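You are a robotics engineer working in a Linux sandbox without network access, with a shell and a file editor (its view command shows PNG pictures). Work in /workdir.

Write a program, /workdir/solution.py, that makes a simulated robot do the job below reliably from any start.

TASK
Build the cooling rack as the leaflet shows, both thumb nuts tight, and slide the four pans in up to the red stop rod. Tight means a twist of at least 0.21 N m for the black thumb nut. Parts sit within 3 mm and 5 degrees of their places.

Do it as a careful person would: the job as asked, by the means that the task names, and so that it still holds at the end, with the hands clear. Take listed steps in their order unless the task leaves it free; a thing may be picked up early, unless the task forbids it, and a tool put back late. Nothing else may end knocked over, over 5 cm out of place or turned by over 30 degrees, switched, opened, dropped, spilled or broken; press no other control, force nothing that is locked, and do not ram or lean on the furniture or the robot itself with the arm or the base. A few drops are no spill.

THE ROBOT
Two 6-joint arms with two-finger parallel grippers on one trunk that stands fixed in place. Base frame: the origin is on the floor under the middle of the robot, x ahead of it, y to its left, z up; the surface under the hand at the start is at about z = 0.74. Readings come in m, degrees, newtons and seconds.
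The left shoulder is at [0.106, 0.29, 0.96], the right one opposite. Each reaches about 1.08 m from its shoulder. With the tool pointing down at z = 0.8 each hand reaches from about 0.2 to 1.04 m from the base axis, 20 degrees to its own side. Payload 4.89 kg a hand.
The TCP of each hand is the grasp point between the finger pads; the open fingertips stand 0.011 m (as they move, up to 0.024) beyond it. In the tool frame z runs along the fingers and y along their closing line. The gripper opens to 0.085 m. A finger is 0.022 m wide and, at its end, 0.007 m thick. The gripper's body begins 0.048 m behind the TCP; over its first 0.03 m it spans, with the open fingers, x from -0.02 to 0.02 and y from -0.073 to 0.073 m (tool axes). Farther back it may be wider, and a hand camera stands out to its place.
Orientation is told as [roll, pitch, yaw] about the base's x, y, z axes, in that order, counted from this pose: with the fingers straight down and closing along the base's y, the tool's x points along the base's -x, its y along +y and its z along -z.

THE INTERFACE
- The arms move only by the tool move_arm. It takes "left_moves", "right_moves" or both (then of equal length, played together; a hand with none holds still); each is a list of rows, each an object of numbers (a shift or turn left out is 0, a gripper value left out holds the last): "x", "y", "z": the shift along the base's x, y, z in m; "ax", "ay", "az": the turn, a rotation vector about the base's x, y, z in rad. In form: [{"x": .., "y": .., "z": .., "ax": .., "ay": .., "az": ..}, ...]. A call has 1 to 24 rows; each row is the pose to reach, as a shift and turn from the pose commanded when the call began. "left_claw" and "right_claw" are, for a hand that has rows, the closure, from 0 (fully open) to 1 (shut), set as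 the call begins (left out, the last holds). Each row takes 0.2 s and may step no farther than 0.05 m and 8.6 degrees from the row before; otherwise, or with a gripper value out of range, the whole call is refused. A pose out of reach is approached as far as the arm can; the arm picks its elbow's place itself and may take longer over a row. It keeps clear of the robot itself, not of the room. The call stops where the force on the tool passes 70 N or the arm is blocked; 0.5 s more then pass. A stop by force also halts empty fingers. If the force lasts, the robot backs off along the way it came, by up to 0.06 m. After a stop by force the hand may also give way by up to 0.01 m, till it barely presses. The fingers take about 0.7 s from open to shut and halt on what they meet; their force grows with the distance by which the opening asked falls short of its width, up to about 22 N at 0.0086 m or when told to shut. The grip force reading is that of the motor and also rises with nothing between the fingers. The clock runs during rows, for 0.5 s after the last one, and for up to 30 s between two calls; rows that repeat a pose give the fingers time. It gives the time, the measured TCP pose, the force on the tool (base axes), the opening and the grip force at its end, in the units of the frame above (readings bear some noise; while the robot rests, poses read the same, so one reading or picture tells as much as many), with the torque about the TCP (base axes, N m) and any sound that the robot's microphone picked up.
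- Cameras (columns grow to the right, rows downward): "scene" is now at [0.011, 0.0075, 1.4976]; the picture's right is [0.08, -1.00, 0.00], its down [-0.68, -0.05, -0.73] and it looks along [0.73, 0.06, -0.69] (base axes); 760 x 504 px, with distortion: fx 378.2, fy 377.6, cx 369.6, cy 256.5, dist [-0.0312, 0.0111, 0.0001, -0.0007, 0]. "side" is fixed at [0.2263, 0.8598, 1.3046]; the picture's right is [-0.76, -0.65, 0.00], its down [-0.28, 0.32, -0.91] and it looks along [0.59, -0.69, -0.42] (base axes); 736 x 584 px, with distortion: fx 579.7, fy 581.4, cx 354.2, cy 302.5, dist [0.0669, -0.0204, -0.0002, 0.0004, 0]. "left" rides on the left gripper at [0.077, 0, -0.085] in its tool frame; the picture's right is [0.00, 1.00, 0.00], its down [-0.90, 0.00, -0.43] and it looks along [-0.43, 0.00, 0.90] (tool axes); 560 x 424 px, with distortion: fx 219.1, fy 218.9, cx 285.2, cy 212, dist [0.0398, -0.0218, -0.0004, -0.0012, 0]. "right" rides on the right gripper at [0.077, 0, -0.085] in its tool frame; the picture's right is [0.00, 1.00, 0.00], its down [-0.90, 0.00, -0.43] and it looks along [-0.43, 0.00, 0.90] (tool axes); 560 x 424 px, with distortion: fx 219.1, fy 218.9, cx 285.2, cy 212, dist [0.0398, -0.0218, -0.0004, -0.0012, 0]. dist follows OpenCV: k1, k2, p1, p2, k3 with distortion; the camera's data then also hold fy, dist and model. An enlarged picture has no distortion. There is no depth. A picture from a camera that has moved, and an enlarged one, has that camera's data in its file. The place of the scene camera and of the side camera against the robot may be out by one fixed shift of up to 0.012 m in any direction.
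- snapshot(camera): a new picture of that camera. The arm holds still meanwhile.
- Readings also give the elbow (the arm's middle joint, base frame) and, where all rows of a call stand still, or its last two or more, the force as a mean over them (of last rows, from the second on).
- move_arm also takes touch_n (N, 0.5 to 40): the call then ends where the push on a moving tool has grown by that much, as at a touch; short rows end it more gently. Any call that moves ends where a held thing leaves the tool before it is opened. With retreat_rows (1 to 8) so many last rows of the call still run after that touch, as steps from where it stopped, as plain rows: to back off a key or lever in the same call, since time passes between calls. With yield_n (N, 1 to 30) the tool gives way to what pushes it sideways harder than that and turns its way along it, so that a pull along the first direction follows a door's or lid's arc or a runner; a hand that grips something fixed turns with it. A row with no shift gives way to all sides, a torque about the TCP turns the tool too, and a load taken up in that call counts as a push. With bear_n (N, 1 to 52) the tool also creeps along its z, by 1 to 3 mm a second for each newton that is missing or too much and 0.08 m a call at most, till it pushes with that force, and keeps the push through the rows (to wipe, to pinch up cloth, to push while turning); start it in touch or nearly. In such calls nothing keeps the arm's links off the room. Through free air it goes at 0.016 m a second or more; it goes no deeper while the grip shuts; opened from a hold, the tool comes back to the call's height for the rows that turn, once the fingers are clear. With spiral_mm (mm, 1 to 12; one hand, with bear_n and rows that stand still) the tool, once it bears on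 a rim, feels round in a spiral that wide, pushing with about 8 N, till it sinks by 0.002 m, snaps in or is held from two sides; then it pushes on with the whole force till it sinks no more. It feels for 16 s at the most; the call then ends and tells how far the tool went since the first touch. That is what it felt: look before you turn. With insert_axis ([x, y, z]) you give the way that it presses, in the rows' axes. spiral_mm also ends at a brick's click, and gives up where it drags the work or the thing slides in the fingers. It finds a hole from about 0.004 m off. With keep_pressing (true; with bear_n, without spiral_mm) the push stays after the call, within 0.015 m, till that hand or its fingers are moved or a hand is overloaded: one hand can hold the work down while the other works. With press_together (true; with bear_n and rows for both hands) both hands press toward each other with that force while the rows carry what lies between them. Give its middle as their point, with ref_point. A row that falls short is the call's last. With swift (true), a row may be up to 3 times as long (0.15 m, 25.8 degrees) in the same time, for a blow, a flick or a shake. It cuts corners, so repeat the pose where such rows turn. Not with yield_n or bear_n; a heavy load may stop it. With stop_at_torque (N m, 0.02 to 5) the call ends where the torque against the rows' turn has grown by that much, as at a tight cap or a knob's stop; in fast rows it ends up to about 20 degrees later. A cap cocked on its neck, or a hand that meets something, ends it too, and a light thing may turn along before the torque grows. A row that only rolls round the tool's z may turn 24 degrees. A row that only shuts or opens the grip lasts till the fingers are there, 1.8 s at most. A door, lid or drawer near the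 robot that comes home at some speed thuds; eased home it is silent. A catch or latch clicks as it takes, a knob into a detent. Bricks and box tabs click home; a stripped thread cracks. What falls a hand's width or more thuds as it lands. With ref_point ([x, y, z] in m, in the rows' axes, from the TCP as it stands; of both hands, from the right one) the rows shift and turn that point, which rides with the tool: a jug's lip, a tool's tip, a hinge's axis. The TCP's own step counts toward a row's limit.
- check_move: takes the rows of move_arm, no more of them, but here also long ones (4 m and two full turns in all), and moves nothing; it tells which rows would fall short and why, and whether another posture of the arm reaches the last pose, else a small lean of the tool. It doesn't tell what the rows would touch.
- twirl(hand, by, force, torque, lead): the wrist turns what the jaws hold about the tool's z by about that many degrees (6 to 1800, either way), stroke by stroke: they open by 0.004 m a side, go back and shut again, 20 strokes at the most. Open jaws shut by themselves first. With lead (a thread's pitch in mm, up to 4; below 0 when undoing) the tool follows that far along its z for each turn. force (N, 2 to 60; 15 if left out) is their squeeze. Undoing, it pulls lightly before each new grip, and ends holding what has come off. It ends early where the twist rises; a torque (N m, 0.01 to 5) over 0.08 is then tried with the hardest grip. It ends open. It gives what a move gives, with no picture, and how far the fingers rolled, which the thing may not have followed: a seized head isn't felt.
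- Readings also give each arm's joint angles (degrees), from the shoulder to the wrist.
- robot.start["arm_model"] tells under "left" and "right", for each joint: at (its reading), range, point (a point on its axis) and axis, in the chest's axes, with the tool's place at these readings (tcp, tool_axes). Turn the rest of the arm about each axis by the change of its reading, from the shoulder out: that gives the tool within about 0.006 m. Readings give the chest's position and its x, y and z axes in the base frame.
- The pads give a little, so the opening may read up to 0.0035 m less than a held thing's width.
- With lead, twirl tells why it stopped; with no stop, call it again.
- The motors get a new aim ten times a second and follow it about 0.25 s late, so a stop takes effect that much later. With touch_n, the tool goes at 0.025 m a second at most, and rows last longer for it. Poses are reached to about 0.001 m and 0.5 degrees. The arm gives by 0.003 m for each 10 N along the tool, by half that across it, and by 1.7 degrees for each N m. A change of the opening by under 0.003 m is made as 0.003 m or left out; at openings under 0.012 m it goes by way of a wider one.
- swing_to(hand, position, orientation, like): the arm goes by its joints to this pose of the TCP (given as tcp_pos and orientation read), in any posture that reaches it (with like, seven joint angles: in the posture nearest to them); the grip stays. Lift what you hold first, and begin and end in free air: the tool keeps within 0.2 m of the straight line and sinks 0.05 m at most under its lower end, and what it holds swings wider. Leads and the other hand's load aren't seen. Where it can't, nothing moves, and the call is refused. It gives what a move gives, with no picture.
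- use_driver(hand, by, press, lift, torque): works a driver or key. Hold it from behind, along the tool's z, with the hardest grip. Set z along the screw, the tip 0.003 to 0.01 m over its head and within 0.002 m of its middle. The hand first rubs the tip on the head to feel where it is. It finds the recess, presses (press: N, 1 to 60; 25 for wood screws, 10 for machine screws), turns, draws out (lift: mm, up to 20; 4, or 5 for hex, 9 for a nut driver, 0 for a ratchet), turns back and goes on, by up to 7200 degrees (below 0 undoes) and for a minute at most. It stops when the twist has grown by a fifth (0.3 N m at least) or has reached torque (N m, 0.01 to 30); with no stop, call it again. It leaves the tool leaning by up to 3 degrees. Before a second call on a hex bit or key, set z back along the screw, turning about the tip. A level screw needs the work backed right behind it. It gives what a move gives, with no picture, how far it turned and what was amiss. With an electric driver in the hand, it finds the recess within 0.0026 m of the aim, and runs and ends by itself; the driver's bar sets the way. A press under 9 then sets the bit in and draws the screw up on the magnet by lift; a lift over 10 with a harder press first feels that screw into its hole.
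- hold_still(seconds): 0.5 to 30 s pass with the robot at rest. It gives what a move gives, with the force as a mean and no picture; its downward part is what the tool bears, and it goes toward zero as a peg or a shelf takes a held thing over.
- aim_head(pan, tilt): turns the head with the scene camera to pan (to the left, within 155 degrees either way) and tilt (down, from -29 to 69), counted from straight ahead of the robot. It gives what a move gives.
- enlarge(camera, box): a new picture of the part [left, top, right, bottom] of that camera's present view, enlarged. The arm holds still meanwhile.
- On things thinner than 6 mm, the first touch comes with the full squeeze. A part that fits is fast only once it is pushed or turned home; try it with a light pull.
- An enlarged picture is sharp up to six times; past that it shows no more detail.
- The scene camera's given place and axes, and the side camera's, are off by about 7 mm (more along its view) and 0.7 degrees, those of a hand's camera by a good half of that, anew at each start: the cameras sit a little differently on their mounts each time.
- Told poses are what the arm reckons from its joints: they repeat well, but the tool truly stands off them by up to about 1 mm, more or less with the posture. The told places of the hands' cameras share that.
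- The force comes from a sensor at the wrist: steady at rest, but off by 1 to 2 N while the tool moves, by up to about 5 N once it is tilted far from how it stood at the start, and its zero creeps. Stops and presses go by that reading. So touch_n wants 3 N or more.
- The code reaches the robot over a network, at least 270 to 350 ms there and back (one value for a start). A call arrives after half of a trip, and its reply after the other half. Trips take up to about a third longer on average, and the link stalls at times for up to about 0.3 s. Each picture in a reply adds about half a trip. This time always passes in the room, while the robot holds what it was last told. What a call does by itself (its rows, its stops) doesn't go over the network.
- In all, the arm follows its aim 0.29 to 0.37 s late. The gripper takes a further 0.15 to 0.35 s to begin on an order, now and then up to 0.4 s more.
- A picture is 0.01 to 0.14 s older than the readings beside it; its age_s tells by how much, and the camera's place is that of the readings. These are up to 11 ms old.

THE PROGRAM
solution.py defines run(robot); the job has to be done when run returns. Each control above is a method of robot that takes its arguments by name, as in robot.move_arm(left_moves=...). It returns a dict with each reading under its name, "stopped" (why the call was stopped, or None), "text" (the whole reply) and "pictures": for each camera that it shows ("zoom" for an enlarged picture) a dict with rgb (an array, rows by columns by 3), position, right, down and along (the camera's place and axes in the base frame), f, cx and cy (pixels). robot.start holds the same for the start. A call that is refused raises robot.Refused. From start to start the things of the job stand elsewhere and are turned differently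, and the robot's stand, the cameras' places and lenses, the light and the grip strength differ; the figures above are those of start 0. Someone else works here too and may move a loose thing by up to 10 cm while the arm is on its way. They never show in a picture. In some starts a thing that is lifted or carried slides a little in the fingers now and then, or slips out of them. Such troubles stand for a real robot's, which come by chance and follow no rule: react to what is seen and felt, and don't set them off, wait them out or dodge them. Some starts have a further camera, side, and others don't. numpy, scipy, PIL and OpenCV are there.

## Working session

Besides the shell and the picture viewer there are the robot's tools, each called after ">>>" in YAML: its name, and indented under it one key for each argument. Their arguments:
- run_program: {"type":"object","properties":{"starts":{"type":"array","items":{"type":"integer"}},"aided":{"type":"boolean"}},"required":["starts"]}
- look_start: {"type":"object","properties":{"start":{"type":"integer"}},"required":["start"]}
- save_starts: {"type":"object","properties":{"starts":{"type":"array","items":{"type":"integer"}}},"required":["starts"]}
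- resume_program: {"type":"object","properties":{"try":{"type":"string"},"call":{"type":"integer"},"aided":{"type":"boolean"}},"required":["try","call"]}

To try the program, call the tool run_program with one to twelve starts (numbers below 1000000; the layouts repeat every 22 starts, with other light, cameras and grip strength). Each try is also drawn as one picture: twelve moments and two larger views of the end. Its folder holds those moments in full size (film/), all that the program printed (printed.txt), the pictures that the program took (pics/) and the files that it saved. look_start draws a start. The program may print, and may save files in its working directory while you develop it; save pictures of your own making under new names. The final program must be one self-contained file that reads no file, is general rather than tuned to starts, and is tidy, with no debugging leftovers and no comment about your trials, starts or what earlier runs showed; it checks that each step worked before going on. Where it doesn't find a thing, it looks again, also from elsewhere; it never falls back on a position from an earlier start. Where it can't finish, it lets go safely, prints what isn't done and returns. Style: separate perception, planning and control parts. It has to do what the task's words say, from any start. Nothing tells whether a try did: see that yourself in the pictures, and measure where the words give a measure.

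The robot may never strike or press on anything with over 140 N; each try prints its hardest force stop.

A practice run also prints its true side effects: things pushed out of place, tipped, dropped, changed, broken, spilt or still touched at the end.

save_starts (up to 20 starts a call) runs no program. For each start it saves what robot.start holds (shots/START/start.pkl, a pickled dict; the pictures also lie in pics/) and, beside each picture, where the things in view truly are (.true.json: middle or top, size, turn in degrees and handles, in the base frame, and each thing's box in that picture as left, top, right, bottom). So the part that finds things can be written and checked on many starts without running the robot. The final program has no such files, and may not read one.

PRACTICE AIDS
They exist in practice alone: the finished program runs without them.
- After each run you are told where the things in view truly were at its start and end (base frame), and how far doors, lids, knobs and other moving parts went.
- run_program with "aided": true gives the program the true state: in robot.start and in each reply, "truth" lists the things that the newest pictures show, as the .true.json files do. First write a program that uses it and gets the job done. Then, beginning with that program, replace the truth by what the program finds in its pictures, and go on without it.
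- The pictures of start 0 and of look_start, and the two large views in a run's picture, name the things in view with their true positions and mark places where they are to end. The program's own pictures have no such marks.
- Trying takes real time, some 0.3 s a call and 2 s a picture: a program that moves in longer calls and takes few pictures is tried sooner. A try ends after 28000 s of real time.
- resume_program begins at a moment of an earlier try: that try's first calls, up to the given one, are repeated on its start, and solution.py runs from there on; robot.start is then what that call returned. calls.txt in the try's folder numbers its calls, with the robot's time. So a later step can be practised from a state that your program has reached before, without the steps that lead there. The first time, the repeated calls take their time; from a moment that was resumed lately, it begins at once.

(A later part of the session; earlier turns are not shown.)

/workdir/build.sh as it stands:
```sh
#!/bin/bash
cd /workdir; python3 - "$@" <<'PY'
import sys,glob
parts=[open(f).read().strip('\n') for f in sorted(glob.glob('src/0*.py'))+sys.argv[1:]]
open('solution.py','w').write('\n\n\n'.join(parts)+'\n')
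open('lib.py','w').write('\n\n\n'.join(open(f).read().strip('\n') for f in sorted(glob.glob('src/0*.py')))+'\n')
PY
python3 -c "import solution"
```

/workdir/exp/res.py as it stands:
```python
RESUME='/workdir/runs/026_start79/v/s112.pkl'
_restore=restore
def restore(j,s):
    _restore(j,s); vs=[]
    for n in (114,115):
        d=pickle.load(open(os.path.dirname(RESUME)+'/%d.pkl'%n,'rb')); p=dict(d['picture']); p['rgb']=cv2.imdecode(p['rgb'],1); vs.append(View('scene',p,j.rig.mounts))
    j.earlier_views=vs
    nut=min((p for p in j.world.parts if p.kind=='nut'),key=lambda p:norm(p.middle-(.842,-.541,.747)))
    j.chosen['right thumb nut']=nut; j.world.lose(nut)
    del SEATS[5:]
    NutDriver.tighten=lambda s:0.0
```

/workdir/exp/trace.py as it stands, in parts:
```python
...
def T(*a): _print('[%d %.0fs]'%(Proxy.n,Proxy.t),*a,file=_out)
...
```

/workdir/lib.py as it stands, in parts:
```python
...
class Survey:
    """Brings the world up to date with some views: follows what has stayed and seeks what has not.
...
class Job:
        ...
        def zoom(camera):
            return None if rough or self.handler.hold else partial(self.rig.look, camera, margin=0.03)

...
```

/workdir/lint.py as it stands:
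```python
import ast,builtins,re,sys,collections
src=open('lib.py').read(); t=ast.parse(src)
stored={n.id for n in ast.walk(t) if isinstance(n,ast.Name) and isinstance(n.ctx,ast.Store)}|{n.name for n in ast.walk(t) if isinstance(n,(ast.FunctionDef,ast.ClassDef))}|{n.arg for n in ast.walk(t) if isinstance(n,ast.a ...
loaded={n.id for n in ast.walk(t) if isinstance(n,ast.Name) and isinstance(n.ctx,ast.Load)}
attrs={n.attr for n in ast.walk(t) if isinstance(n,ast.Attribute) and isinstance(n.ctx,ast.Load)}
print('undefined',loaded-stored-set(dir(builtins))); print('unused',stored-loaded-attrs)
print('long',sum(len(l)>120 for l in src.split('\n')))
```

```bash
cd /workdir && cat src/08*.py
```

```text
# ======================================================================================
# The job
# ======================================================================================

class Job:
    """Goes through the leaflet's steps, looking over the table before each."""

    TRIES = 8
    # Heading (toward the robot's middle), lean and roll of the views by which a hand's camera is calibrated.
    CALIBRATION_VIEWS = [(55, 40, 50), (30, 25, 0), (0, 45, 0), (30, 50, -90), (30, 25, -90), (30, 30, -170),
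                         (15, 35, -130), (15, 35, -45), (15, 30, 45)]

    def __init__(self, robot):
        self.world, self.rig = World(), Rig(robot)
        self.planner = Planner(self.world, {hand: Arm(hand, robot.start) for hand in HANDS}, self.rig.tools)
        self.handler = Handler(self.world, self.rig, self.planner)
        self.earlier_views, self.chosen, self.done = (), {}, []

    # ---- getting to know the table ----

    def clear_view(self):
        """Draws both hands aside, high over whatever stands on the table."""
        for hand in HANDS:
            poses = [self.rig.tools[hand].copy(), PARKED[hand].copy(), PARKED[hand]]
            poses[0][2, 3] = poses[1][2, 3] = max(poses[0][2, 3], TABLE_HEIGHT + 0.31)
            self.rig.move(hand, poses, TRAVEL, 0.03)

    def find_table(self):
        for pan, tilt in ((0, 42), (-20, 42), (20, 42), (0, 55)):
            outline = table_outline(self.rig.glance("scene"), self.world.table_z)
            if outline is not None:
                self.world.table_outline = outline
                return
            self.rig.call("aim_head", pan=pan, tilt=tilt)
        raise Setback("the table is not in view")

    def scene_views(self):
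        """The two overlapping halves of the table, enlarged."""
        (front, right), (back, left) = self.world.table_outline.min(axis=0), self.world.table_outline.max(axis=0)
        z, overlap = self.world.table_z, 0.62 * (left - right)
        corners = ((front, z), (back - 0.08, z + 0.27))
        views = [self.rig.look("scene", [(x, y, height) for x, height in corners for y in ys])
                 for ys in ((left - overlap, left), (right, right + overlap))]
        for view, hand in itertools.product(views, filter(self.handler.load, HANDS)):
            view.screens.append((self.planner.arms[hand].screen(self.rig.tools[hand]), np.eye(4)))
        return views

    def other_views(self):
        """Views of the table from elsewhere, by the hands."""
        middle = self.world.table_outline.mean(axis=0)
        for hand in HANDS:
            for ahead, aside, lean in ((-0.1, 0.0, 50), (-0.2, 0.35, 25), (0.0, 0.3, 35), (-0.15, 0.05, 25),
                                       (0.08, 0.05, 35), (0.1, 0.4, 45)):
                target = (middle[0] + ahead, middle[1] + SIDE[hand] * aside, self.world.table_z)
                lookout = look_pose(target, 0.5, bearing(target - self.planner.arms[hand].root), lean, 0)
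                if self.handler.can_travel(hand, lookout):
                    self.handler.travel(hand, lookout)
                    yield self.rig.look(hand, [target], 0.3)
            self.handler.park(hand)

    def close_view(self, points):
        """A view of the points from above by a hand, or by the scene camera if no hand can get there."""
        target, distance = np.mean(points, axis=0), 0.14 + norm(np.ptp(points, axis=0))
        for hand in sorted(HANDS, key=lambda hand: -SIDE[hand] * target[1]):
            self.handler.park(OTHER[hand])
            for aside, lean in ((0, 15), (0, 30), (45, 25), (-45, 25), (0, 45)):
                lookout = look_pose(target, distance, bearing(target - self.planner.arms[hand].root) + aside, lean, 0)
                if self.handler.can_travel(hand, lookout):
                    self.handler.travel(hand, lookout)
                    return self.rig.look(hand, points, 0.02)
        return self.rig.look("scene", points, 0.03)

    def survey(self, enough, rough=False):
        """Looks over the table, and goes on looking from elsewhere while not `enough` is known."""
        def zoom(camera):
            return None if rough or self.handler.hold else partial(self.rig.look, camera, margin=0.03)

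        for hand in HANDS:
            if not self.handler.load(hand):
                self.handler.park(hand)
        survey = Survey(self.world, self.scene_views(), rough, self.earlier_views, zoom("scene"))
        survey.update()
        if survey.zoom and not enough():
            survey.zoom = self.close_view
            survey.seek_missing()
        for view in () if enough() or self.handler.hold else self.other_views():
            Survey(self.world, [view], rough, zoom=zoom(view.camera), witnesses=[survey]).seek_missing()
            if enough():
                break
        return survey

    def calibrate_scene(self, survey, base_pose=None):
        """Finds how the scene camera sits, from what lies level on the table and from the base's pose, once known."""
        world = self.world
        landmarks = {thing: survey.landmark(thing) for thing in world.things
                     if thing.seen and thing.kind in ("base", "pan", "bar", "holder")}
        if base_pose is not None:
            landmarks[world.base] = landmarks[world.base]._replace(guess=base_pose, spread=np.zeros((6, 6)))
        self.rig.mounts["scene"], poses, _ = best_mount(list(landmarks.values()), 0.012, 0.8)
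        for thing in world.things:
            world.put(thing, None)
        for thing, pose in zip(landmarks, poses):
            world.put(thing, pose)
        world.table_outline = table_outline(self.rig.lenses["scene"], world.table_z)
        Survey(world, survey.views).seek_missing()

    def calibrate_hand(self, hand):
        """Finds how the hand's camera sits on its mount, from several views of the base; gives the base's pose."""
        base, sightings = self.world.base, []
        guess, spread = base.pose, freedom(base.pose, (0.02, 0.02, 0.005), (0.3, 0.3, 2))
        pose, miss = guess, np.inf
        for heading, lean, roll in self.CALIBRATION_VIEWS:
            lookout = look_pose(place(guess), 0.3, -SIDE[hand] * heading, lean, -SIDE[hand] * roll)
            if len(sightings) < 6 and self.handler.can_travel(hand, lookout):
                self.handler.travel(hand, lookout)
                view = self.rig.look(hand, extent(base.shape, pose), 0.025)
                doubt = freedom(pose, [0.01 / (1 + len(sightings))] * 3, (0.6, 0.6, 1))
                fit = fit_pose(view, base.shape, pose, doubt, self.world.obstacles(base))
                if fit.share > 0.75:
                    sightings.append((view.told, inverse(view.pose) @ fit.pose))
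                    landmark = Landmark(base.shape, guess, spread, sightings)
                    self.rig.mounts[hand], (pose,), miss = best_mount([landmark], 0.006, 0.5)
        self.handler.park(hand)
        if len(sightings) < 4 or miss > 0.0008:
            raise Setback(f"the views of the base by the {hand} hand do not agree")
        return pose

    def find(self, thing):
        survey = self.survey(lambda: thing.seen, rough=True)
        if not thing.seen:
            raise Setback(f"the {thing.kind} is not found")
        return survey

    def prepare(self):
        world = self.world
        self.find_table()
        survey = self.find(world.base)
        self.calibrate_scene(survey)
        if not world.holder.seen:
            self.find(world.holder)
        left, right = (self.calibrate_hand(hand) for hand in HANDS)
        middle = nudged(left, difference(left, right) / 2)
        world.table_z = middle[2, 3] - BASE_HEIGHT
        self.calibrate_scene(survey, flat_pose(*place(middle), yaw_of(middle)))

    # ---- building ----

    def check_rack(self):
        if not self.world.base.seen:
            raise Setback("the rack is not seen as it was built")

    def choose_part(self, seat, parts):
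        """The part that was begun with if it can still be got at, or else the handiest."""
        def trouble(part):
            goal = self.world.base.pose @ seat.pose
            plan = self.planner.next_leg(part, goal) if len(parts) > 1 else None
            if plan is None:
                return np.inf
            return 0 if part is self.chosen.get(seat.name) else 3 * gap(part.pose, goal)[0] + plan[0]

        return min(parts, key=trouble)

    def install(self, seat):
        world, handler = self.world, self.handler

        def found():
            return [part for part in world.spare_parts(seat) if part.seen]

        if handler.hold and handler.hold.part.kind not in HOLDER_SLOTS:
            with contextlib.suppress(Setback):
                handler.put_back()
        survey = self.survey(lambda: world.base.seen and found() and all(part.pose is not None for part in world.parts))
        self.check_rack()
        if not found():
            raise Setback(f"the {seat.name} is not found")
        if seat.name not in self.chosen:
            self.earlier_views = survey.views
        self.chosen[seat.name] = handler.hold.part if handler.hold else self.choose_part(seat, found())
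        handler.install(self.chosen[seat.name], seat)

    def fill(self, seat):
        if seat.name not in self.chosen or self.chosen[seat.name].carrier is not self.world.base:
            self.install(seat)
        if seat.kind == "nut":
            twist = NutDriver(self.handler, self.chosen[seat.name], seat).tighten()
            print(f"The {seat.name} is tight at {twist:.2f} N m.")
        else:
            print(f"The {seat.name} is in place.")

    def persist(self, action, *arguments):
        for tries_left in reversed(range(self.TRIES)):
            try:
                return action(*arguments)
            except Setback as setback:
                if not tries_left:
                    raise
                print(f"Trying again: {setback}.")

    def build(self):
        for seat in SEATS[len(self.done):]:
            self.persist(self.fill, seat)
            self.done.append(seat.name)
        self.survey(lambda: self.world.base.seen)
        self.check_rack()

    def stand_clear(self):
        for release in (self.handler.put_back, self.handler.put_down_here):
            with contextlib.suppress(Setback):
                if self.handler.hold:
                    release()
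        for hand in HANDS:
            with contextlib.suppress(Setback):
                self.handler.park(hand)

    def perform(self):
        try:
            self.clear_view()
            self.persist(self.prepare)
            self.build()
            print("The rack is built and the four pans are in.")
        except Setback as setback:
            left = [seat.name for seat in SEATS if seat.name not in self.done] or ["the last check"]
            print(f"Giving up: {setback}. Not done: {', '.join(left)}.")
        finally:
            self.stand_clear()


def run(robot):
    Job(robot).perform()
```

```bash
cd /workdir && cat exp/trace.py && ./build.sh exp/trace.py exp/res.py && python lint.py
```

```text
import pickle, time, os, sys, traceback
np.set_printoptions(suppress=True,precision=2,linewidth=220)
RESUME=None
def setup(robot): pass
_out=open('trace.txt','w',buffering=1); _print=print
def T(*a): _print('[%d %.0fs]'%(Proxy.n,Proxy.t),*a,file=_out)
def print(*a): _print('[%d %.0fs]'%(Proxy.n,Proxy.t),*a) if not str(a[0]).endswith('in place.') else None; T('##',*a)
def mm(d): return np.concatenate([d[:3]*1000,np.degrees(d[3:])]).round(1)
class Proxy:
    n=0; t=0; truth=None
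    def __init__(s,r): s.r=r; s.start=r.start; s.Refused=r.Refused
    def __getattr__(s,name):
        def f(**k):
            Proxy.n+=1
            r=getattr(s.r,name)(**k); Proxy.t=r.get('t',Proxy.t)
            if name=='move_arm':
                h='left' if 'left_moves' in k else 'right'
                extra=[l[:110] for l in r['text'].split('\n') if not l.startswith(('t:','left_','right_','chest','head','left joints','right joints'))]
                T(' mv',h[0],len(k[h+'_moves']),{a:b for a,b in k.items() if not a.startswith(h)} or '',r[h+'_tcp_pos'],r[h+'_orientation'],'F',r[h+'_force'],'M',r[h+'_moment'],'w',r[h+'_width'],r[h+'_finger_force'],*extra)
            else: Proxy.truth=r.get('truth')
            return r
        return f
_view=Rig.view
def view(s,camera,picture):
    v=_view(s,camera,picture); v.n=Proxy.n
    os.makedirs('v',exist_ok=True)
    pickle.dump(dict(camera=camera,picture={**picture,'rgb':cv2.imencode('.png',picture['rgb'])[1]},mounts=dict(s.mounts),widths={h:s.width(h) for h in HANDS},state=state(JOB),truth=Proxy.truth),open('v/%d.pkl'%Proxy.n,'wb'))
    return v
Rig.view=view
def state(j):
    w=j.world; h=j.handler.hold
    return dict(n=Proxy.n,z=w.table_z,outline=w.table_outline,things=[(t.pose,(t.carrier if t.carrier in (None,IN_HAND) else w.things.index(t.carrier)),t.slot) for t in w.things],mounts=dict(j.rig.mounts),brackets=dict(j.rig.brackets),tools=dict(j.rig.tools),done=list(j.done),
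      hold=h and (h.hand,w.things.index(h.part),h.grip,tuple(h.grasp)))
def restore(j,s):
    w=j.world; Proxy.n=s['n']; w.table_z=s['z']; w.table_outline=s['outline']
    for t,(p,c,sl) in zip(w.things,s['things']): t.pose,t.carrier,t.slot,t.seen=p,(c if c in (None,IN_HAND) else w.things[c]),sl,p is not None
    j.rig.mounts.update(s['mounts']); j.rig.brackets.update(s['brackets']); j.rig.tools.update(s['tools']); j.done=s['done']
    h=s['hold']; j.handler.hold=h and Hold(h[0],w.things[h[1]],h[2],Grasp(*h[3]))
_fit=fit_pose; FITS=[]
def fit_pose(view,shape,guess,spread,screens=()):
    f=_fit(view,shape,guess,spread,screens); FITS.append(f); return f
def wrapm(cls,name,before=None,after=None):
    g=getattr(cls,name)
    def f(s,*a,**k):
        n=len(FITS); b=before(s,*a) if before else None
        try: r=g(s,*a,**k)
        except Setback: T(name,'raised',['%.2f/%d'%x[1:] for x in FITS[n:][-9:]]); raise
        if after: T(name,after(s,r,b,*a),' '.join('%.2f/%d'%x[1:] for x in FITS[n:][-9:]))
        return r
    setattr(cls,name,f)
wrapm(Handler,'locate',None,lambda s,r,b,h,p,g:(p.kind,None if r is None else mm(difference(g,r))))
wrapm(Handler,'regard',lambda s,*a:s.hold.grip,lambda s,r,b,*a:(s.hold.part.kind,'toolframe',mm(difference(np.eye(4),s.hold.grip@inverse(b))),(s.hold.bias*1000).round(1),'%.2f'%max(f.share for f in FITS[-11:])))
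wrapm(Handler,'rack_in',None,lambda s,r,b,*a:mm(difference(s.world.base.pose,r)))
wrapm(Handler,'press_home',None,lambda s,r,b,g:(s.hold.part.kind,r,'h=%.1f'%(1000*s.height_over(g))))
wrapm(Handler,'misfit',None,lambda s,r,b,h,p,*a:(p.kind,mm(r)))
wrapm(Job,'calibrate_hand',None,lambda s,r,b,h:(h,mm(difference(np.eye(4),r)),mm(difference(np.eye(4),s.rig.mounts[h]))))
wrapm(Job,'survey',None,lambda s,r,b,*a:' '.join(t.kind[:2]+('X' if t.pose is None else str((t.middle*1000).astype(int))) for t in s.world.things if not t.carrier))
wrapm(Planner,'next_leg',None,lambda s,r,b,*a:r and (round(r[0],1),r[1].put.hand,r[1].put.index,r[1].put.station.kind))
wrapm(NutDriver,'pull_tight',None,lambda s,r,b:(r,s.turned))
wrapm(Job,'install',lambda s,seat:(T('=====',seat.name),pickle.dump(state(s),open('v/s%d.pkl'%Proxy.n,'wb'))))
wrapm(Survey,'fit_fallen',None,lambda s,r,b,v,p,g,sg:(p.kind,len(g),(apply(r[1],p.shape.bounds.mean(axis=0))*1000).astype(int),'tilt %.0f merit %.2f'%(tilt_of(r[1]),r[0])))
def run(robot):
    global JOB
    t0=time.time(); p=Proxy(robot); os.makedirs('v',exist_ok=True)
    setup(robot)
    try:
        if RESUME:
            now=robot.start; p.start=pickle.load(open(os.path.dirname(RESUME)+'/start.pkl','rb')); JOB=Job(p); restore(JOB,pickle.load(open(RESUME,'rb')))
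            JOB.rig.readings=p.hold_still(seconds=0.5); JOB.clear_view=JOB.prepare=lambda:None; JOB.rig.tools.update({h:JOB.rig.measured(h) for h in HANDS})
        else: JOB=Job(p)
        pickle.dump(p.start,open('v/start.pkl','wb'))
        JOB.perform()
    except Exception: _print(traceback.format_exc()[-1200:])
    _print('real %.0f cpu %.0f'%(time.time()-t0,time.process_time()))
undefined set()
unused {'__init__', '_'}
long 0
```

>>> resume_program:
  try: "runs/025_start79"
  call: 125

```text
start 79: the program ran to its end; ended at 389 s after 28 calls; force stops 0; side effects: none; picture: runs/029_start79/film.png
truly, at the start (base frame, m): side frame middle [0.798, 0.435, 0.857], turned -89.0 degrees; side frame middle [0.799, 0.375, 0.857], turned -89.0 degrees; red stop rod middle [0.678, 0.403, 0.838], turned 1.0 degrees; wooden top bar middle [0.743, -0.432, 0.754], turned 8.0 degrees; black bun pan middle [0.676, -0.252, 0.75], turned -85.0 degrees; silver bun pan middle [0.89, -0.287, 0.75], turned -91.0 degrees; black bun pan middle [0.933, 0.202, 0.75], turned -84.0 degrees; silver bun pan middle [0.685, 0.107, 0.75], turned -76.0 degrees; black thumb nut middle [0.768, -0.555, 0.747], turned 92.0 degrees; black thumb nut middle [0.842, -0.541, 0.747], turned -1.0 degrees; wooden frame holder middle [0.763, 0.405, 0.751], turned -89.0 degrees
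truly, at the end (base frame, m): side frame middle [0.86, 0.044, 0.855], turned -90.0 degrees; side frame middle [0.86, -0.144, 0.855], turned 90.0 degrees; red stop rod middle [0.933, -0.05, 0.836], turned -44.0 degrees; wooden top bar middle [0.86, -0.05, 0.959], turned 90.0 degrees; black bun pan middle [0.676, -0.252, 0.75], turned -85.0 degrees; silver bun pan middle [0.889, -0.286, 0.75], turned -90.0 degrees; black bun pan middle [0.933, 0.202, 0.75], turned -84.0 degrees; silver bun pan middle [0.685, 0.107, 0.75], turned -76.0 degrees; black thumb nut middle [0.768, -0.555, 0.747], turned 92.0 degrees; black thumb nut middle [0.86, -0.15, 0.966], turned 51.0 degrees
[137 382s] The right thumb nut is tight at 0.00 N m.
[140 387s] The rack is built and the four pans are in.
real 137 cpu 39
```

```bash
cd /workdir && cut -c1-200 runs/029_start79/trace.txt | head -70
```

```text
[113 310s] ===== right thumb nut
[116 310s] fit_fallen ('nut', 48, array([1080, -173,  756]), 'tilt 73 merit 0.48') 1.00/14 1.00/14 1.00/14 1.00/13 1.00/13 1.00/13 1.00/13 1.00/14 1.00/14
[117 310s] fit_fallen ('nut', 45, array([1076,   47,  754]), 'tilt 155 merit 0.00') 0.00/0 0.00/0 0.00/0 0.00/7 0.00/7 0.00/0 0.00/0 0.00/0 0.00/0
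[118 310s] fit_fallen ('nut', 44, array([ 846, -262,  753]), 'tilt 58 merit 0.65') 0.83/63 0.84/63 0.84/63 0.56/140 0.60/136 0.75/114 0.68/130 0.59/112 0.44/108
[119 310s] fit_fallen ('nut', 29, array([982,  50, 754]), 'tilt 27 merit 0.00') 0.00/0 0.00/0 0.00/0 0.00/0 0.00/0 0.00/0 0.00/0 0.00/0 0.00/0
[120 310s] fit_fallen ('nut', 7, array([ 779, -159,  765]), 'tilt 139 merit 0.28') 0.50/128 0.53/116 0.59/112 0.55/116 0.51/103 0.61/116 0.55/105 0.64/116 0.49/111
[120 310s] survey le[1114 -394  872] ba[870 -50 750] ho[763 404 750] nu[ 846 -262  753] nu[ 768 -555  747] pa[ 676 -252  750] pa[685 106 750] pa[933 201 750] pa[ 890 -287  750] 0.50/128 0.53/116 0.59/
[120 310s] next_leg (np.float64(14.3), 'right', 14, 'seat') 
[120 310s] next_leg (np.float64(3.9), 'right', 1, 'seat') 
[120 310s] next_leg (np.float64(14.3), 'right', 14, 'seat') 
[121 356s]  mv r 16  [0.8459, -0.2446, 0.8337] [-12.5, -2.7, 23.8] F [-0.2, 0.2, 0.0] M [-0.04, -0.08, -0.01] w 0.04 0.0
[122 356s] locate ('nut', array([-4. ,  1.7,  3.9, -0.2,  0.4, -0.3])) 0.98/106
[123 359s]  mv r 1  [0.8429, -0.2406, 0.8367] [-12.5, -2.7, 23.3] F [0.2, 0.3, -0.1] M [-0.08, -0.02, -0.02] w 0.04 0.0
[124 359s] locate ('nut', array([-0.4, -0.1,  0.8, -0.1,  0.1, -0. ])) 0.98/106
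[125 362s]  mv r 5 {'touch_n': 6} [0.8493, -0.2524, 0.7793] [-12.7, -2.1, 23.3] F [-0.2, 0.2, 0.0] M [-0.05, -0.04, 0.0] w 0.04 0.1
[126 364s]  mv r 1  [0.8495, -0.2526, 0.7794] [-12.8, -2.1, 23.3] F [-0.2, 0.6, 0.3] M [-0.12, -0.03, 0.0] w 0.0277 21.9
[127 364s] regard ('nut', 'toolframe', array([ 1.6,  0.1,  1.4, -0.2,  0.9,  0.3]), array([ 0.6, -0. , -1.1]), '0.98') 0.91/68 0.93/68
[128 367s]  mv r 7  [0.8546, -0.2529, 0.8143] [-12.7, -2.1, 23.3] F [-0.2, 0.4, -0.8] M [-0.09, -0.09, -0.02] w 0.0277 22.2
[129 371s]  mv r 17  [0.8477, -0.154, 1.0084] [-0.3, -60.7, 15.5] F [-2.5, -0.1, 0.8] M [-0.05, -0.19, -0.09] w 0.0277 21.6
[130 371s] regard ('nut', 'toolframe', array([ 0. , -0.2, -0.1, -0.5, -1.4,  0.8]), array([ 0.6, -0. , -1.1]), '1.00') 1.00/68
[130 371s] rack_in [-0.5  0.   0.2 -0.1  0.  -0.2] 0.92/75 0.92/74
[131 373s]  mv r 1 {'touch_n': 6} [0.8467, -0.1538, 0.9987] [-2.8, -59.6, 16.8] F [-2.7, -0.3, 1.5] M [-0.05, -0.11, -0.03] w 0.0277 21.6
[132 376s]  mv r 8 {'touch_n': 4} [0.8473, -0.1539, 0.9937] [-2.9, -59.9, 16.9] F [-2.4, -0.1, 2.1] M [-0.06, -0.13, -0.07] w 0.0277 22.3 stopped in row 7 (right hand): the force on the tool changed b
[133 378s]  mv r 5 {'touch_n': 11} [0.8482, -0.1534, 0.9891] [-3.4, -59.7, 17.9] F [1.4, 0.4, 10.7] M [-0.1, -0.33, -0.13] w 0.0277 21.5
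[134 378s] regard ('nut', 'toolframe', array([-0.3, -0. , -0.1, -0.1,  1.1,  0.1]), array([ 0.6, -0. , -1.1]), '1.00') 0.96/89
[134 378s] press_home ('nut', np.True_, 'h=6.4') 0.96/89
[135 380s]  mv r 1  [0.8483, -0.1534, 0.989] [-3.4, -59.7, 17.8] F [-2.7, 0.4, 0.8] M [-0.11, -0.19, -0.15] w 0.0389 0.1
[136 382s]  mv r 6  [0.7967, -0.166, 1.0139] [-3.0, -59.2, 17.5] F [-2.7, 0.4, 0.4] M [-0.07, -0.23, -0.13] w 0.0389 0.1
[137 382s] rack_in [ 0.4 -0.1  0.1 -0.1  0.  -0.4] 0.94/82
[137 382s] misfit ('nut', array([-1.6, -0.4, -0.1,  0.1, -0.2,  0.5])) 0.97/116 0.94/82
[137 382s] ## The right thumb nut is tight at 0.00 N m.
[138 387s]  mv r 17  [0.3997, -0.7604, 0.9984] [0.4, 0.3, 0.0] F [-0.5, 0.0, 0.0] M [-0.01, -0.06, 0.0] w 0.0389 0.1
[140 387s] survey le[1114 -394  872] ba[870 -50 750] ho[763 404 750] nu[ 768 -555  747] pa[ 676 -252  750] pa[685 106 750] pa[933 201 750] pa[ 890 -287  750] 1.00/134 0.84/1782 0.96/184 0.92/113 0.95/
[140 387s] ## The rack is built and the four pans are in.
```

View /workdir/runs/029_start79/film.png

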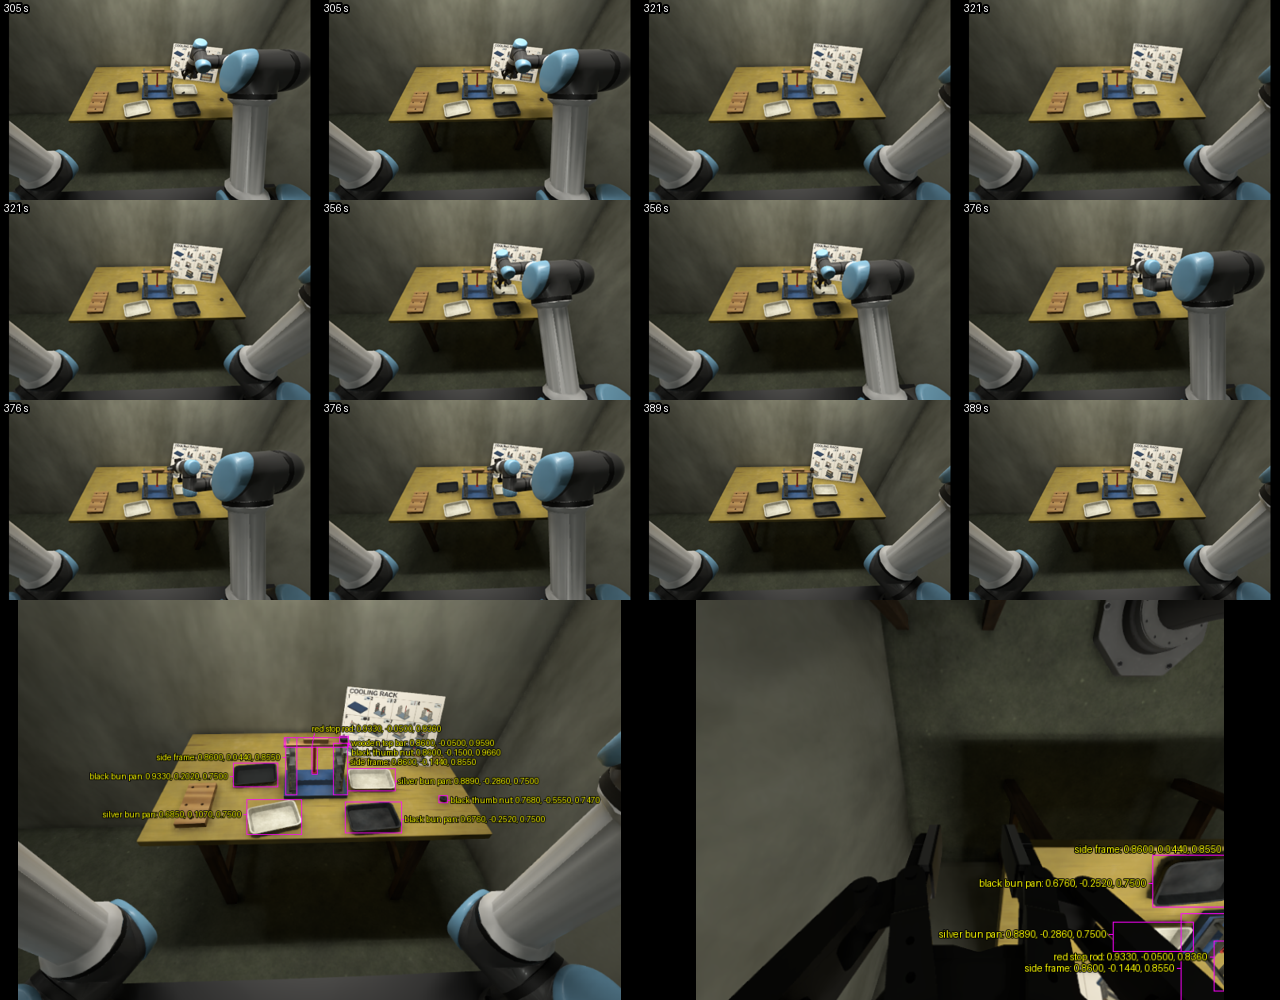

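```bash
cd /workdir && cat src/04*.py
```

```text
# ======================================================================================
# Perception, part 2: finding things on the table
# ======================================================================================

CELL = 0.003

# The ways in which a thing can rest on a level top, each with the turns to try.
RESTS = {"leaflet": [(np.eye(4), range(-30, 31, 5))],
         "base": [(shift(z=BASE_HEIGHT), range(-60, 61, 5))],
         "holder": [(shift(z=HOLDER_HEIGHT), range(-90, 90, 6))],
         "frame": [(shift(z=0.012) @ turn(X, -92), range(0, 360, 8)),
                   (shift(z=0.0242) @ turn(X, 90), range(0, 360, 8))],
         "rod": [(shift(z=0.013) @ turn(Y, 92.4), range(0, 360, 5))],
         "bar": [(np.eye(4), range(0, 180, 5)), (shift(z=0.014) @ turn(Y, 90), range(0, 360, 5)),
                 (shift(z=BAR_TOP) @ turn(Y, 180), range(0, 180, 5))],
         "nut": [(np.eye(4), [0]), (shift(z=NUT_HEIGHT) @ turn(Y, 180), [0]),
                 (shift(z=NUT_RADIUS) @ turn(Y, 90), range(0, 360, 20))],
         "pan": [(np.eye(4), range(0, 180, 6))]}
# Further ways in which a part stays only where something props it.
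PROPPED = {"frame": [(shift(z=PEG_LENGTH), range(0, 360, 8))], "rod": [(shift(z=PEG_LENGTH), [0])],
           "nut": [(shift(z=NUT_RADIUS) @ turn(Y, tilt) @ shift(z=-NUT_HEIGHT / 2), range(0, 360, 30))
                   for tilt in (50, 130)]}


def level_grid(half, step):
    """Points on a level square round the origin; rows run along x and columns along y."""
    ticks = np.arange(-round(half / step), round(half / step) + 1) * step
    return ticks[:, None, None] * X + ticks[None, :, None] * Y


def colour_masks(view, table_z):
    """Sorts the pixels by colour. The table top serves as the reference, so the light's tint drops out."""
    logs = np.log(cv2.GaussianBlur(view.rgb, (0, 0), 1.0) + 4)
    tones = np.stack([logs[..., 0] - logs[..., 1], logs[..., 2] - logs[..., 1], logs[..., 1]], axis=-1)
    pixels = view.project((0.87, 0, table_z) + level_grid(0.25, 0.005) * (1, 2.4, 1))
    columns, rows = pixels[view.shows(pixels)].astype(int).T
    samples = tones[rows, columns] if len(rows) else tones.reshape(-1, 3)
    samples = samples[samples[:, 2] >= np.percentile(samples[:, 2], 30)]
    table = np.median(samples[samples[:, 1] <= np.percentile(samples[:, 1], 60)], axis=0)
    red, blue, light = np.moveaxis(tones - table, -1, 0)
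    grey = (blue > 0.33) & (red > -0.34) & (red < 0.04)
    return {"table": (np.abs(red) < 0.09) & (blue < 0.16) & (light > -0.7),
            "wood": (red + 0.25 * blue > 0.09) & (red > 0.04) & (red < 0.35) & (light > -1.3),
            "red": red > 0.45, "blue": red < -0.34, "dark": grey & (light < -0.15), "pale": grey & (light > -0.3)}


def changes(view, earlier):
    """The pixels in which a view differs from an earlier one of the same spot."""
    now, then = (np.log(cv2.GaussianBlur(each.rgb, (0, 0), 1.3) + 12) for each in (view, earlier))
    change = np.abs(now - then - np.median(now - then, axis=(0, 1))).max(axis=2)
    changed = (change > max(0.08, 6 * np.median(change))).astype(np.uint8)
    return cv2.morphologyEx(changed, cv2.MORPH_CLOSE, cv2.getStructuringElement(cv2.MORPH_ELLIPSE, (13, 13))) > 0


def paint(canvas, polygons):
    for polygon in polygons:
        sixteenths = np.rint(np.clip(polygon, -2e3, 2e3) * 16).astype(np.int32)
        cv2.fillConvexPoly(canvas, cv2.convexHull(sixteenths), 1, shift=4)
    return canvas


def silhouette(view, shapes):
    """The pixels that the shapes, each at its pose, cover."""
    polygons = [view.project(apply(pose, hull)) for shape, pose in shapes for hull in shape.hulls]
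    return paint(np.zeros(view.rgb.shape[:2], np.uint8), polygons) > 0


def table_outline(view, table_z):
    """The corners of the table top, or None if it is not in view."""
    mask = cv2.morphologyEx(colour_masks(view, table_z)["table"].astype(np.uint8), cv2.MORPH_OPEN, np.ones((3, 3)))
    count, labels, stats, _ = cv2.connectedComponentsWithStats(mask)
    if count < 2 or stats[1:, 4].max() < 3000:
        return None
    large = 1 + np.flatnonzero(stats[1:, 4] > 0.05 * stats[1:, 4].max())
    spots = view.on_level(np.argwhere(np.isin(labels, large))[:, ::-1], table_z)
    return cv2.boxPoints(cv2.minAreaRect(spots[:, :2].astype(np.float32)))


def template(shape, pose, eye):
    """Weights for the map cells round the origin: plus where the shape covers them from the eye, minus beside it."""
    polygons = []
    for hull in shape.hulls:
        rays = apply(pose, hull) - eye
        polygons.append((eye - rays * eye[2] / rays[:, 2:])[:, 1::-1] / CELL)
    half = int(min(np.abs(np.vstack(polygons)).max(), 250)) + 7
    inside = paint(np.zeros((2 * half + 1,) * 2, np.uint8), [polygon + half for polygon in polygons])
    away = cv2.distanceTransform(1 - inside, cv2.DIST_L2, 3)
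    beside = (away > 1.5) & (away < 5)
    return (inside / inside.sum() - 0.5 * beside / beside.sum()).astype(np.float32)


def distinct(poses, count):
    """The first so many of the poses that differ from each other."""
    kept = []
    for pose in poses:
        if len(kept) < count and not any(close(pose, other, 0.02, 13) for other in kept):
            kept.append(pose)
    return kept


def backing(signs, points, screens):
    """How well, up to 1, the points are borne out by the signs (a mask for each view) in the views that see them."""
    hits = []
    for view, mask in signs.items():
        columns, rows = view.project(points[view.sees(points, screens)]).astype(int).T
        hits.append(mask[rows, columns])
    most = max(map(len, hits))
    return min(1.0, *(hit.sum() / (0.6 * len(hit) + 1) for hit in hits if len(hit) >= 0.6 * most))


class Survey:
    """Brings the world up to date with some views: follows what has stayed and seeks what has not.

    `earlier` are the same views from a time when nothing was missing; `zoom` takes a closer view of some points.
    `witnesses` are surveys from elsewhere, which have to bear out a fallen part if they see its place.
    """

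    def __init__(self, world, views, rough=False, earlier=(), zoom=None, witnesses=()):
        self.world, self.views, self.earlier = world, views, dict(zip(views, earlier))
        self.zoom, self.witnesses = zoom, witnesses
        self.doubts = ((0.01, 0.007, 0.008), (0.8, 0.8, 2.5)) if rough else ((0.005, 0.005, 0.002), (0.4, 0.4, 2.5))
        self.masks = {view: colour_masks(view, world.table_z) for view in views}

    def update(self):
        """A thing that shows neither where it was nor elsewhere may be covered, so it keeps its place, unseen."""
        world = self.world
        known = [thing for thing in world.things if thing.carrier is None and thing.pose is not None]
        gone = {thing: thing.pose for thing in known if not self.stays(thing)}
        for thing in gone:
            world.lose(thing, thing.pose)
        for thing, pose in gone.items():
            found = self.seek(thing)
            world.put(thing, pose if found is None else found, seen=found is not None)
        self.seek_missing()

    def seek_missing(self):
        """The large things come first, so that what they cover is ruled out for the small ones."""
        world = self.world
        missing = [thing for thing in world.things if thing.carrier is None and not thing.seen]
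        for thing in sorted(missing, key=lambda thing: -norm(np.ptp(world.whole_shape(thing).bounds, axis=0))):
            if thing.pose is None or not (self.stays(thing) and thing.seen):
                found = self.seek(thing)
                if found is not None:
                    world.put(thing, found)

    def best_view(self, shape, pose):
        points = apply(pose, shape.points)
        return max(self.views,
                   key=lambda view: np.mean([view.shows(view.project(points), border) for border in (3, 40)]))

    def fit(self, thing, guess):
        """The fit of a thing with its riders; it counts for nothing where the colour is wrong."""
        shape, screens = self.world.whole_shape(thing), self.world.surroundings(thing)
        view = self.best_view(shape, guess)
        about = shift(*apply(guess, shape.middle))
        fit = fit_pose(view, shape, guess, freedom(guess, *self.doubts, about), screens)
        covered = silhouette(view, [(shape, fit.pose)]) & ~silhouette(view, screens)
        if self.world.riders(thing) or not covered.any() or self.masks[view][thing.colour][covered].mean() > 0.35:
            return fit
        return fit._replace(share=0.0)

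    def fit_resting(self, thing, guess):
        """As `fit`, but moved along the line of sight to the height of the guess, which is the surer of the two."""
        fit, middle = self.fit(thing, guess), self.world.whole_shape(thing).middle
        ray = apply(fit.pose, middle) - place(self.views[0].pose)
        rise = apply(guess, middle)[2] - apply(fit.pose, middle)[2]
        return fit._replace(pose=shift(*rise * ray / ray[2]) @ fit.pose)

    def stays(self, thing):
        fit = self.fit_resting(thing, thing.pose)
        if fit.count < 0.15 * len(thing.shape.points):
            return True
        if fit.share >= GOOD_SHARE:
            play = (0.01, 3) if thing is self.world.base else (0.003, 1.5)
            self.world.put(thing, thing.pose if close(fit.pose, thing.pose, *play) else fit.pose)
        return fit.share >= GOOD_SHARE

    def evidence(self, view, thing):
        """For each pixel: 1 where the thing's colour shows, -1 where another does, 0 where nothing can be told."""
        world, coloured = self.world, self.masks[view][thing.colour]
        covered = silhouette(view, world.surroundings(thing))
        others = [] if thing.colour == "red" else world.obstacles(thing, *world.riders(thing), world.base)
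        doubtful = covered.copy() if view in self.earlier else silhouette(view, others)
        if thing.colour in ("dark", "wood"):
            edge = np.vstack([np.linspace(a, b, 30) for a, b in itertools.combinations(world.table_outline, 2)])
            edge = np.column_stack([edge, np.full(len(edge), world.table_z)])
            beyond = paint(np.zeros(covered.shape, np.uint8), [view.project(edge)]) == 0
            covered, doubtful = covered | beyond, doubtful | beyond
        if view in self.earlier:
            doubtful &= ~changes(view, self.earlier[view])
        return (coloured & ~doubtful).astype(np.float32) - (~coloured & ~covered)

    def matches(self, view, signs, shape, rest, yaws, z):
        """Scores and poses of the shape laid over each larger patch of its colour."""
        middle = apply(rest, shape.middle)
        poses = [turn(Z, yaw) @ shift(*-middle[:2]) @ rest for yaw in yaws]
        _, _, stats, centres = cv2.connectedComponentsWithStats((cv2.blur(signs, (3, 3)) > 0.5).astype(np.uint8))
        for label in 1 + np.argsort(-stats[1:, 4])[:8]:
            spot = view.on_level(centres[label], z + middle[2]) - middle[2] * Z
            if self.world.from_edge(spot) < 0:
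                continue
            eye = place(view.pose) - spot
            templates = [template(shape, pose, eye) for pose in poses]
            if stats[label, 4] < 0.15 * silhouette(view, [(shape, shift(*spot) @ poses[0])]).sum():
                continue
            play = int(min(0.5 * stats[label, 2:4].max() * norm(eye) / view.focal[0], 0.15) / CELL) + 3
            half = play + max(len(weights) for weights in templates) // 2
            cells = view.project(spot + level_grid(half * CELL, CELL)).astype(np.float32)
            cells = cv2.remap(signs, cells, None, cv2.INTER_LINEAR)
            for pose, weights in zip(poses, templates):
                first = half - play - len(weights) // 2
                window = cells[first:len(cells) - first, first:len(cells) - first]
                _, score, _, (column, row) = cv2.minMaxLoc(cv2.matchTemplate(window, weights, cv2.TM_CCORR))
                yield score, shift(*spot) @ shift((row - play) * CELL, (column - play) * CELL) @ pose

    def guesses(self, thing, rests, z):
        """Likely poses of a thing that rests on the level z, by its colour and outline; the likeliest come first."""
        found = []
        for view in self.views:
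            signs = self.evidence(view, thing)
            for rest, yaws in rests:
                found += self.matches(view, signs, thing.shape, rest, yaws, z)
        found.sort(key=lambda match: -match[0])
        return [pose for score, pose in found if score > max(0.25, found[0][0] - 0.5)]

    def seek(self, thing):
        """Where the thing is, or None."""
        if self.zoom and thing in self.world.parts:
            return self.seek_fallen(thing)
        if thing is self.world.holder and self.world.riders(thing):
            guesses = self.holder_guesses()
        else:
            guesses = distinct(self.guesses(thing, RESTS[thing.kind][:1], self.world.table_z), 6)
        fits, few = [self.fit_resting(thing, guess) for guess in guesses], 0.15 * len(thing.shape.points)
        fits = [fit for fit in fits if fit.share >= GOOD_SHARE and fit.count >= few]
        return max(fits, key=lambda fit: fit.share * fit.count / (fit.count + few)).pose if fits else None

    def seek_fallen(self, part):
        """Takes a close look at each likely spot for a part that may lie any way up and on top of other things."""
        middle = part.shape.middle
        guesses = self.guesses(part, RESTS[part.kind] + PROPPED.get(part.kind, []), self.world.table_z)
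        groups = [[hint] for hint in part.hints]
        while guesses and len(groups) < 5:
            away = [norm(apply(guess, middle) - apply(guesses[0], middle)) > 0.05 for guess in guesses]
            near = [guess for guess, far in zip(guesses, away) if not far]
            groups.append(distinct(near, 50 if part.kind == "nut" else 20))
            guesses = list(itertools.compress(guesses, away))
        signs = {view: cv2.dilate(survey.evidence(view, part), np.ones((5, 5))) > 0
                 for survey in (self, *self.witnesses) for view in survey.views}
        most, best = 0.5 if part.kind == "frame" else 0.58, None
        for group in groups:
            if most < 0.7:
                merit, pose = self.fit_fallen(self.zoom(extent(part.shape, *group)), part, group, signs)
                most, best = (merit, pose) if merit > most else (most, best)
        return best

    def fit_fallen(self, view, part, guesses, signs):
        """The merit and the pose of the best fit: borne out by many edges and by the signs, and possible."""
        screens, middle = self.world.obstacles(part), part.shape.middle

        def rated(guess, shifts, turns):
            pose, share, count = fit_pose(view, part.shape, guess,
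                                          freedom(guess, shifts, turns, shift(*apply(guess, middle))), screens)
            points = apply(pose, part.shape.points)
            play = self.world.play_round(part, pose)
            possible = np.interp(play, (-0.008, -0.003, 0.005, 0.02), (0.3, 1, 1, 0.6))
            possible *= 0.6 if wrong_way_up(view, part.kind, pose, screens) else 1
            return share * count / (count + 0.08 * len(points)) * backing(signs, points, screens) * possible, pose

        propped = [self.propped(part, guess, place(view.pose)) for guess in guesses]
        guesses = guesses + [pose for pose, guess in zip(propped, guesses) if not close(pose, guess, 0.003, 2)]
        level = sorted((rated(guess, (0.005, 0.005, 0.001), (0.5, 0.5, 5)) for guess in guesses), key=itemgetter(0))
        leaning = []
        for fit in level[-8:] if level[-1][0] < 0.8 else []:
            for tilt in (12, 6, 2):
                fit = max(fit, rated(fit[1], (0.004, 0.004, 0.003), (tilt, tilt, tilt)), key=itemgetter(0))
            leaning.append(fit)
        for _, pose in sorted(leaning, key=itemgetter(0))[-3:]:
            for twin in [pose] + ([pose @ PLAIN_FACES[part.kind].flip] if part.kind in PLAIN_FACES else []):
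                leaning.append(rated(self.grounded(part, twin, place(view.pose)), (0.001,) * 3, (1, 1, 1)))
        return max([level[-1], *((merit - 0.04, pose) for merit, pose in leaning)], key=itemgetter(0))

    def grounded(self, part, pose, eye):
        """The pose moved along the line of sight, away from the eye, till the part touches something."""
        ray = unit(apply(pose, part.shape.middle) - eye)
        poses = (shift(*depth * ray) @ pose for depth in np.arange(-0.04, 0.04, 0.001))
        return next((moved for moved in poses if self.world.play_round(part, moved) < 0.0003), pose)

    def propped(self, part, pose, eye):
        """How a part that seems to lie on the table at the pose would lie on the low things that are there."""
        middle = apply(pose, part.shape.middle)
        offsets, slopes = apply(pose, part.shape.skin) - middle, level_grid(0.4, 0.02).reshape(-1, 3)
        for rise in np.arange(0, 0.04, 0.002):
            spot = middle + rise * (eye - middle) / (eye - middle)[2]
            sunk = self.world.ground(spot + offsets, part) - (spot + offsets)[:, 2]
            lifts = (sunk - slopes @ offsets.T).max(axis=1)
            if lifts.min() < 0.001:
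                tilt = nudged(shift(*spot), np.concatenate([np.zeros(3), np.cross(slopes[lifts.argmin()], Z)]))
                return tilt @ shift(*-middle) @ pose
        return pose

    def holder_guesses(self):
        """The holder is mostly hidden by the frames, so it is found by the red rod that stands in it."""
        holder, rod = self.world.holder, Thing("rod", "red")

        def agreement(pose):
            view = self.best_view(holder.shape, pose)
            riders = silhouette(view, [(part.shape, pose @ part.slot) for part in self.world.riders(holder)])
            bare = silhouette(view, [(holder.shape, pose)]) & ~riders
            masks = self.masks[view]
            return (masks["wood"][bare].sum() - masks["table"][riders | bare].sum()) / max(1, bare.sum())

        spots = self.guesses(rod, [(np.eye(4), [0])], self.world.table_z + HOLDER_HEIGHT)[:1]
        poses = [spot @ turn(Z, yaw) @ inverse(HOLDER_SLOTS["rod"][0]) for spot in spots for yaw in range(0, 360, 4)]
        return sorted(poses, key=agreement)[-5:]

    def landmark(self, thing):
        """A thing as these views show it, with the guess that it lies level on the table."""
        guess = flat_pose(*thing.pose[:2, 3], self.world.table_z, yaw_of(thing.pose)) @ RESTS[thing.kind][0][0]
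        shape = self.world.whole_shape(thing)
        view = self.best_view(shape, thing.pose)
        ray = unit(thing.middle - place(view.pose))
        fits = [self.fit(thing, shift(*depth * ray) @ thing.pose) for depth in np.linspace(-0.06, 0.06, 7)]
        seen = inverse(view.pose) @ max(fits, key=lambda fit: fit.share).pose
        return Landmark(shape, guess, freedom(guess, (0.1, 0.1, 0.0003), (0.02, 0.02, 10)), [(view.told, seen)])
```

```bash
cd /workdir && cat > exp/force_close.py <<'EOF'
_sf=Survey.seek_fallen
def seek_fallen(s,part):
    if isinstance(s.zoom,partial) and s.zoom.args==('scene',): T('scene stage skipped'); return None
    return _sf(s,part)
Survey.seek_fallen=seek_fallen
EOF
./build.sh exp/trace.py exp/res.py exp/force_close.py && python lint.py
```

```text
undefined set()
unused {'__init__', '_'}
long 0
```

>>> resume_program:
  try: "runs/025_start79"
  call: 125

```text
start 79: the program ran to its end; ended at 488 s after 64 calls; force stops 0; side effects: none; picture: runs/030_start79/film.png
truly, at the start (base frame, m): side frame middle [0.798, 0.435, 0.857], turned -89.0 degrees; side frame middle [0.799, 0.375, 0.857], turned -89.0 degrees; red stop rod middle [0.678, 0.403, 0.838], turned 1.0 degrees; wooden top bar middle [0.743, -0.432, 0.754], turned 8.0 degrees; black bun pan middle [0.676, -0.252, 0.75], turned -85.0 degrees; silver bun pan middle [0.89, -0.287, 0.75], turned -91.0 degrees; black bun pan middle [0.933, 0.202, 0.75], turned -84.0 degrees; silver bun pan middle [0.685, 0.107, 0.75], turned -76.0 degrees; black thumb nut middle [0.768, -0.555, 0.747], turned 92.0 degrees; black thumb nut middle [0.842, -0.541, 0.747], turned -1.0 degrees; wooden frame holder middle [0.763, 0.405, 0.751], turned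 -89.0 degrees
truly, at the end (base frame, m): side frame middle [0.86, 0.044, 0.855], turned -90.0 degrees; side frame middle [0.86, -0.144, 0.855], turned 90.0 degrees; red stop rod middle [0.933, -0.05, 0.836], turned -44.0 degrees; wooden top bar middle [0.86, -0.05, 0.959], turned 90.0 degrees; black bun pan middle [0.676, -0.252, 0.75], turned -85.0 degrees; silver bun pan middle [0.89, -0.287, 0.75], turned -91.0 degrees; black bun pan middle [0.933, 0.202, 0.75], turned -84.0 degrees; silver bun pan middle [0.685, 0.107, 0.75], turned -76.0 degrees; black thumb nut middle [0.768, -0.555, 0.747], turned 92.0 degrees; black thumb nut middle [0.86, -0.15, 0.966], turned 157.0 degrees
[134 387s] Trying again: the nut slipped out of the fingers.
[173 481s] The right thumb nut is tight at 0.00 N m.
[176 486s] The rack is built and the four pans are in.
real 293 cpu 57
```

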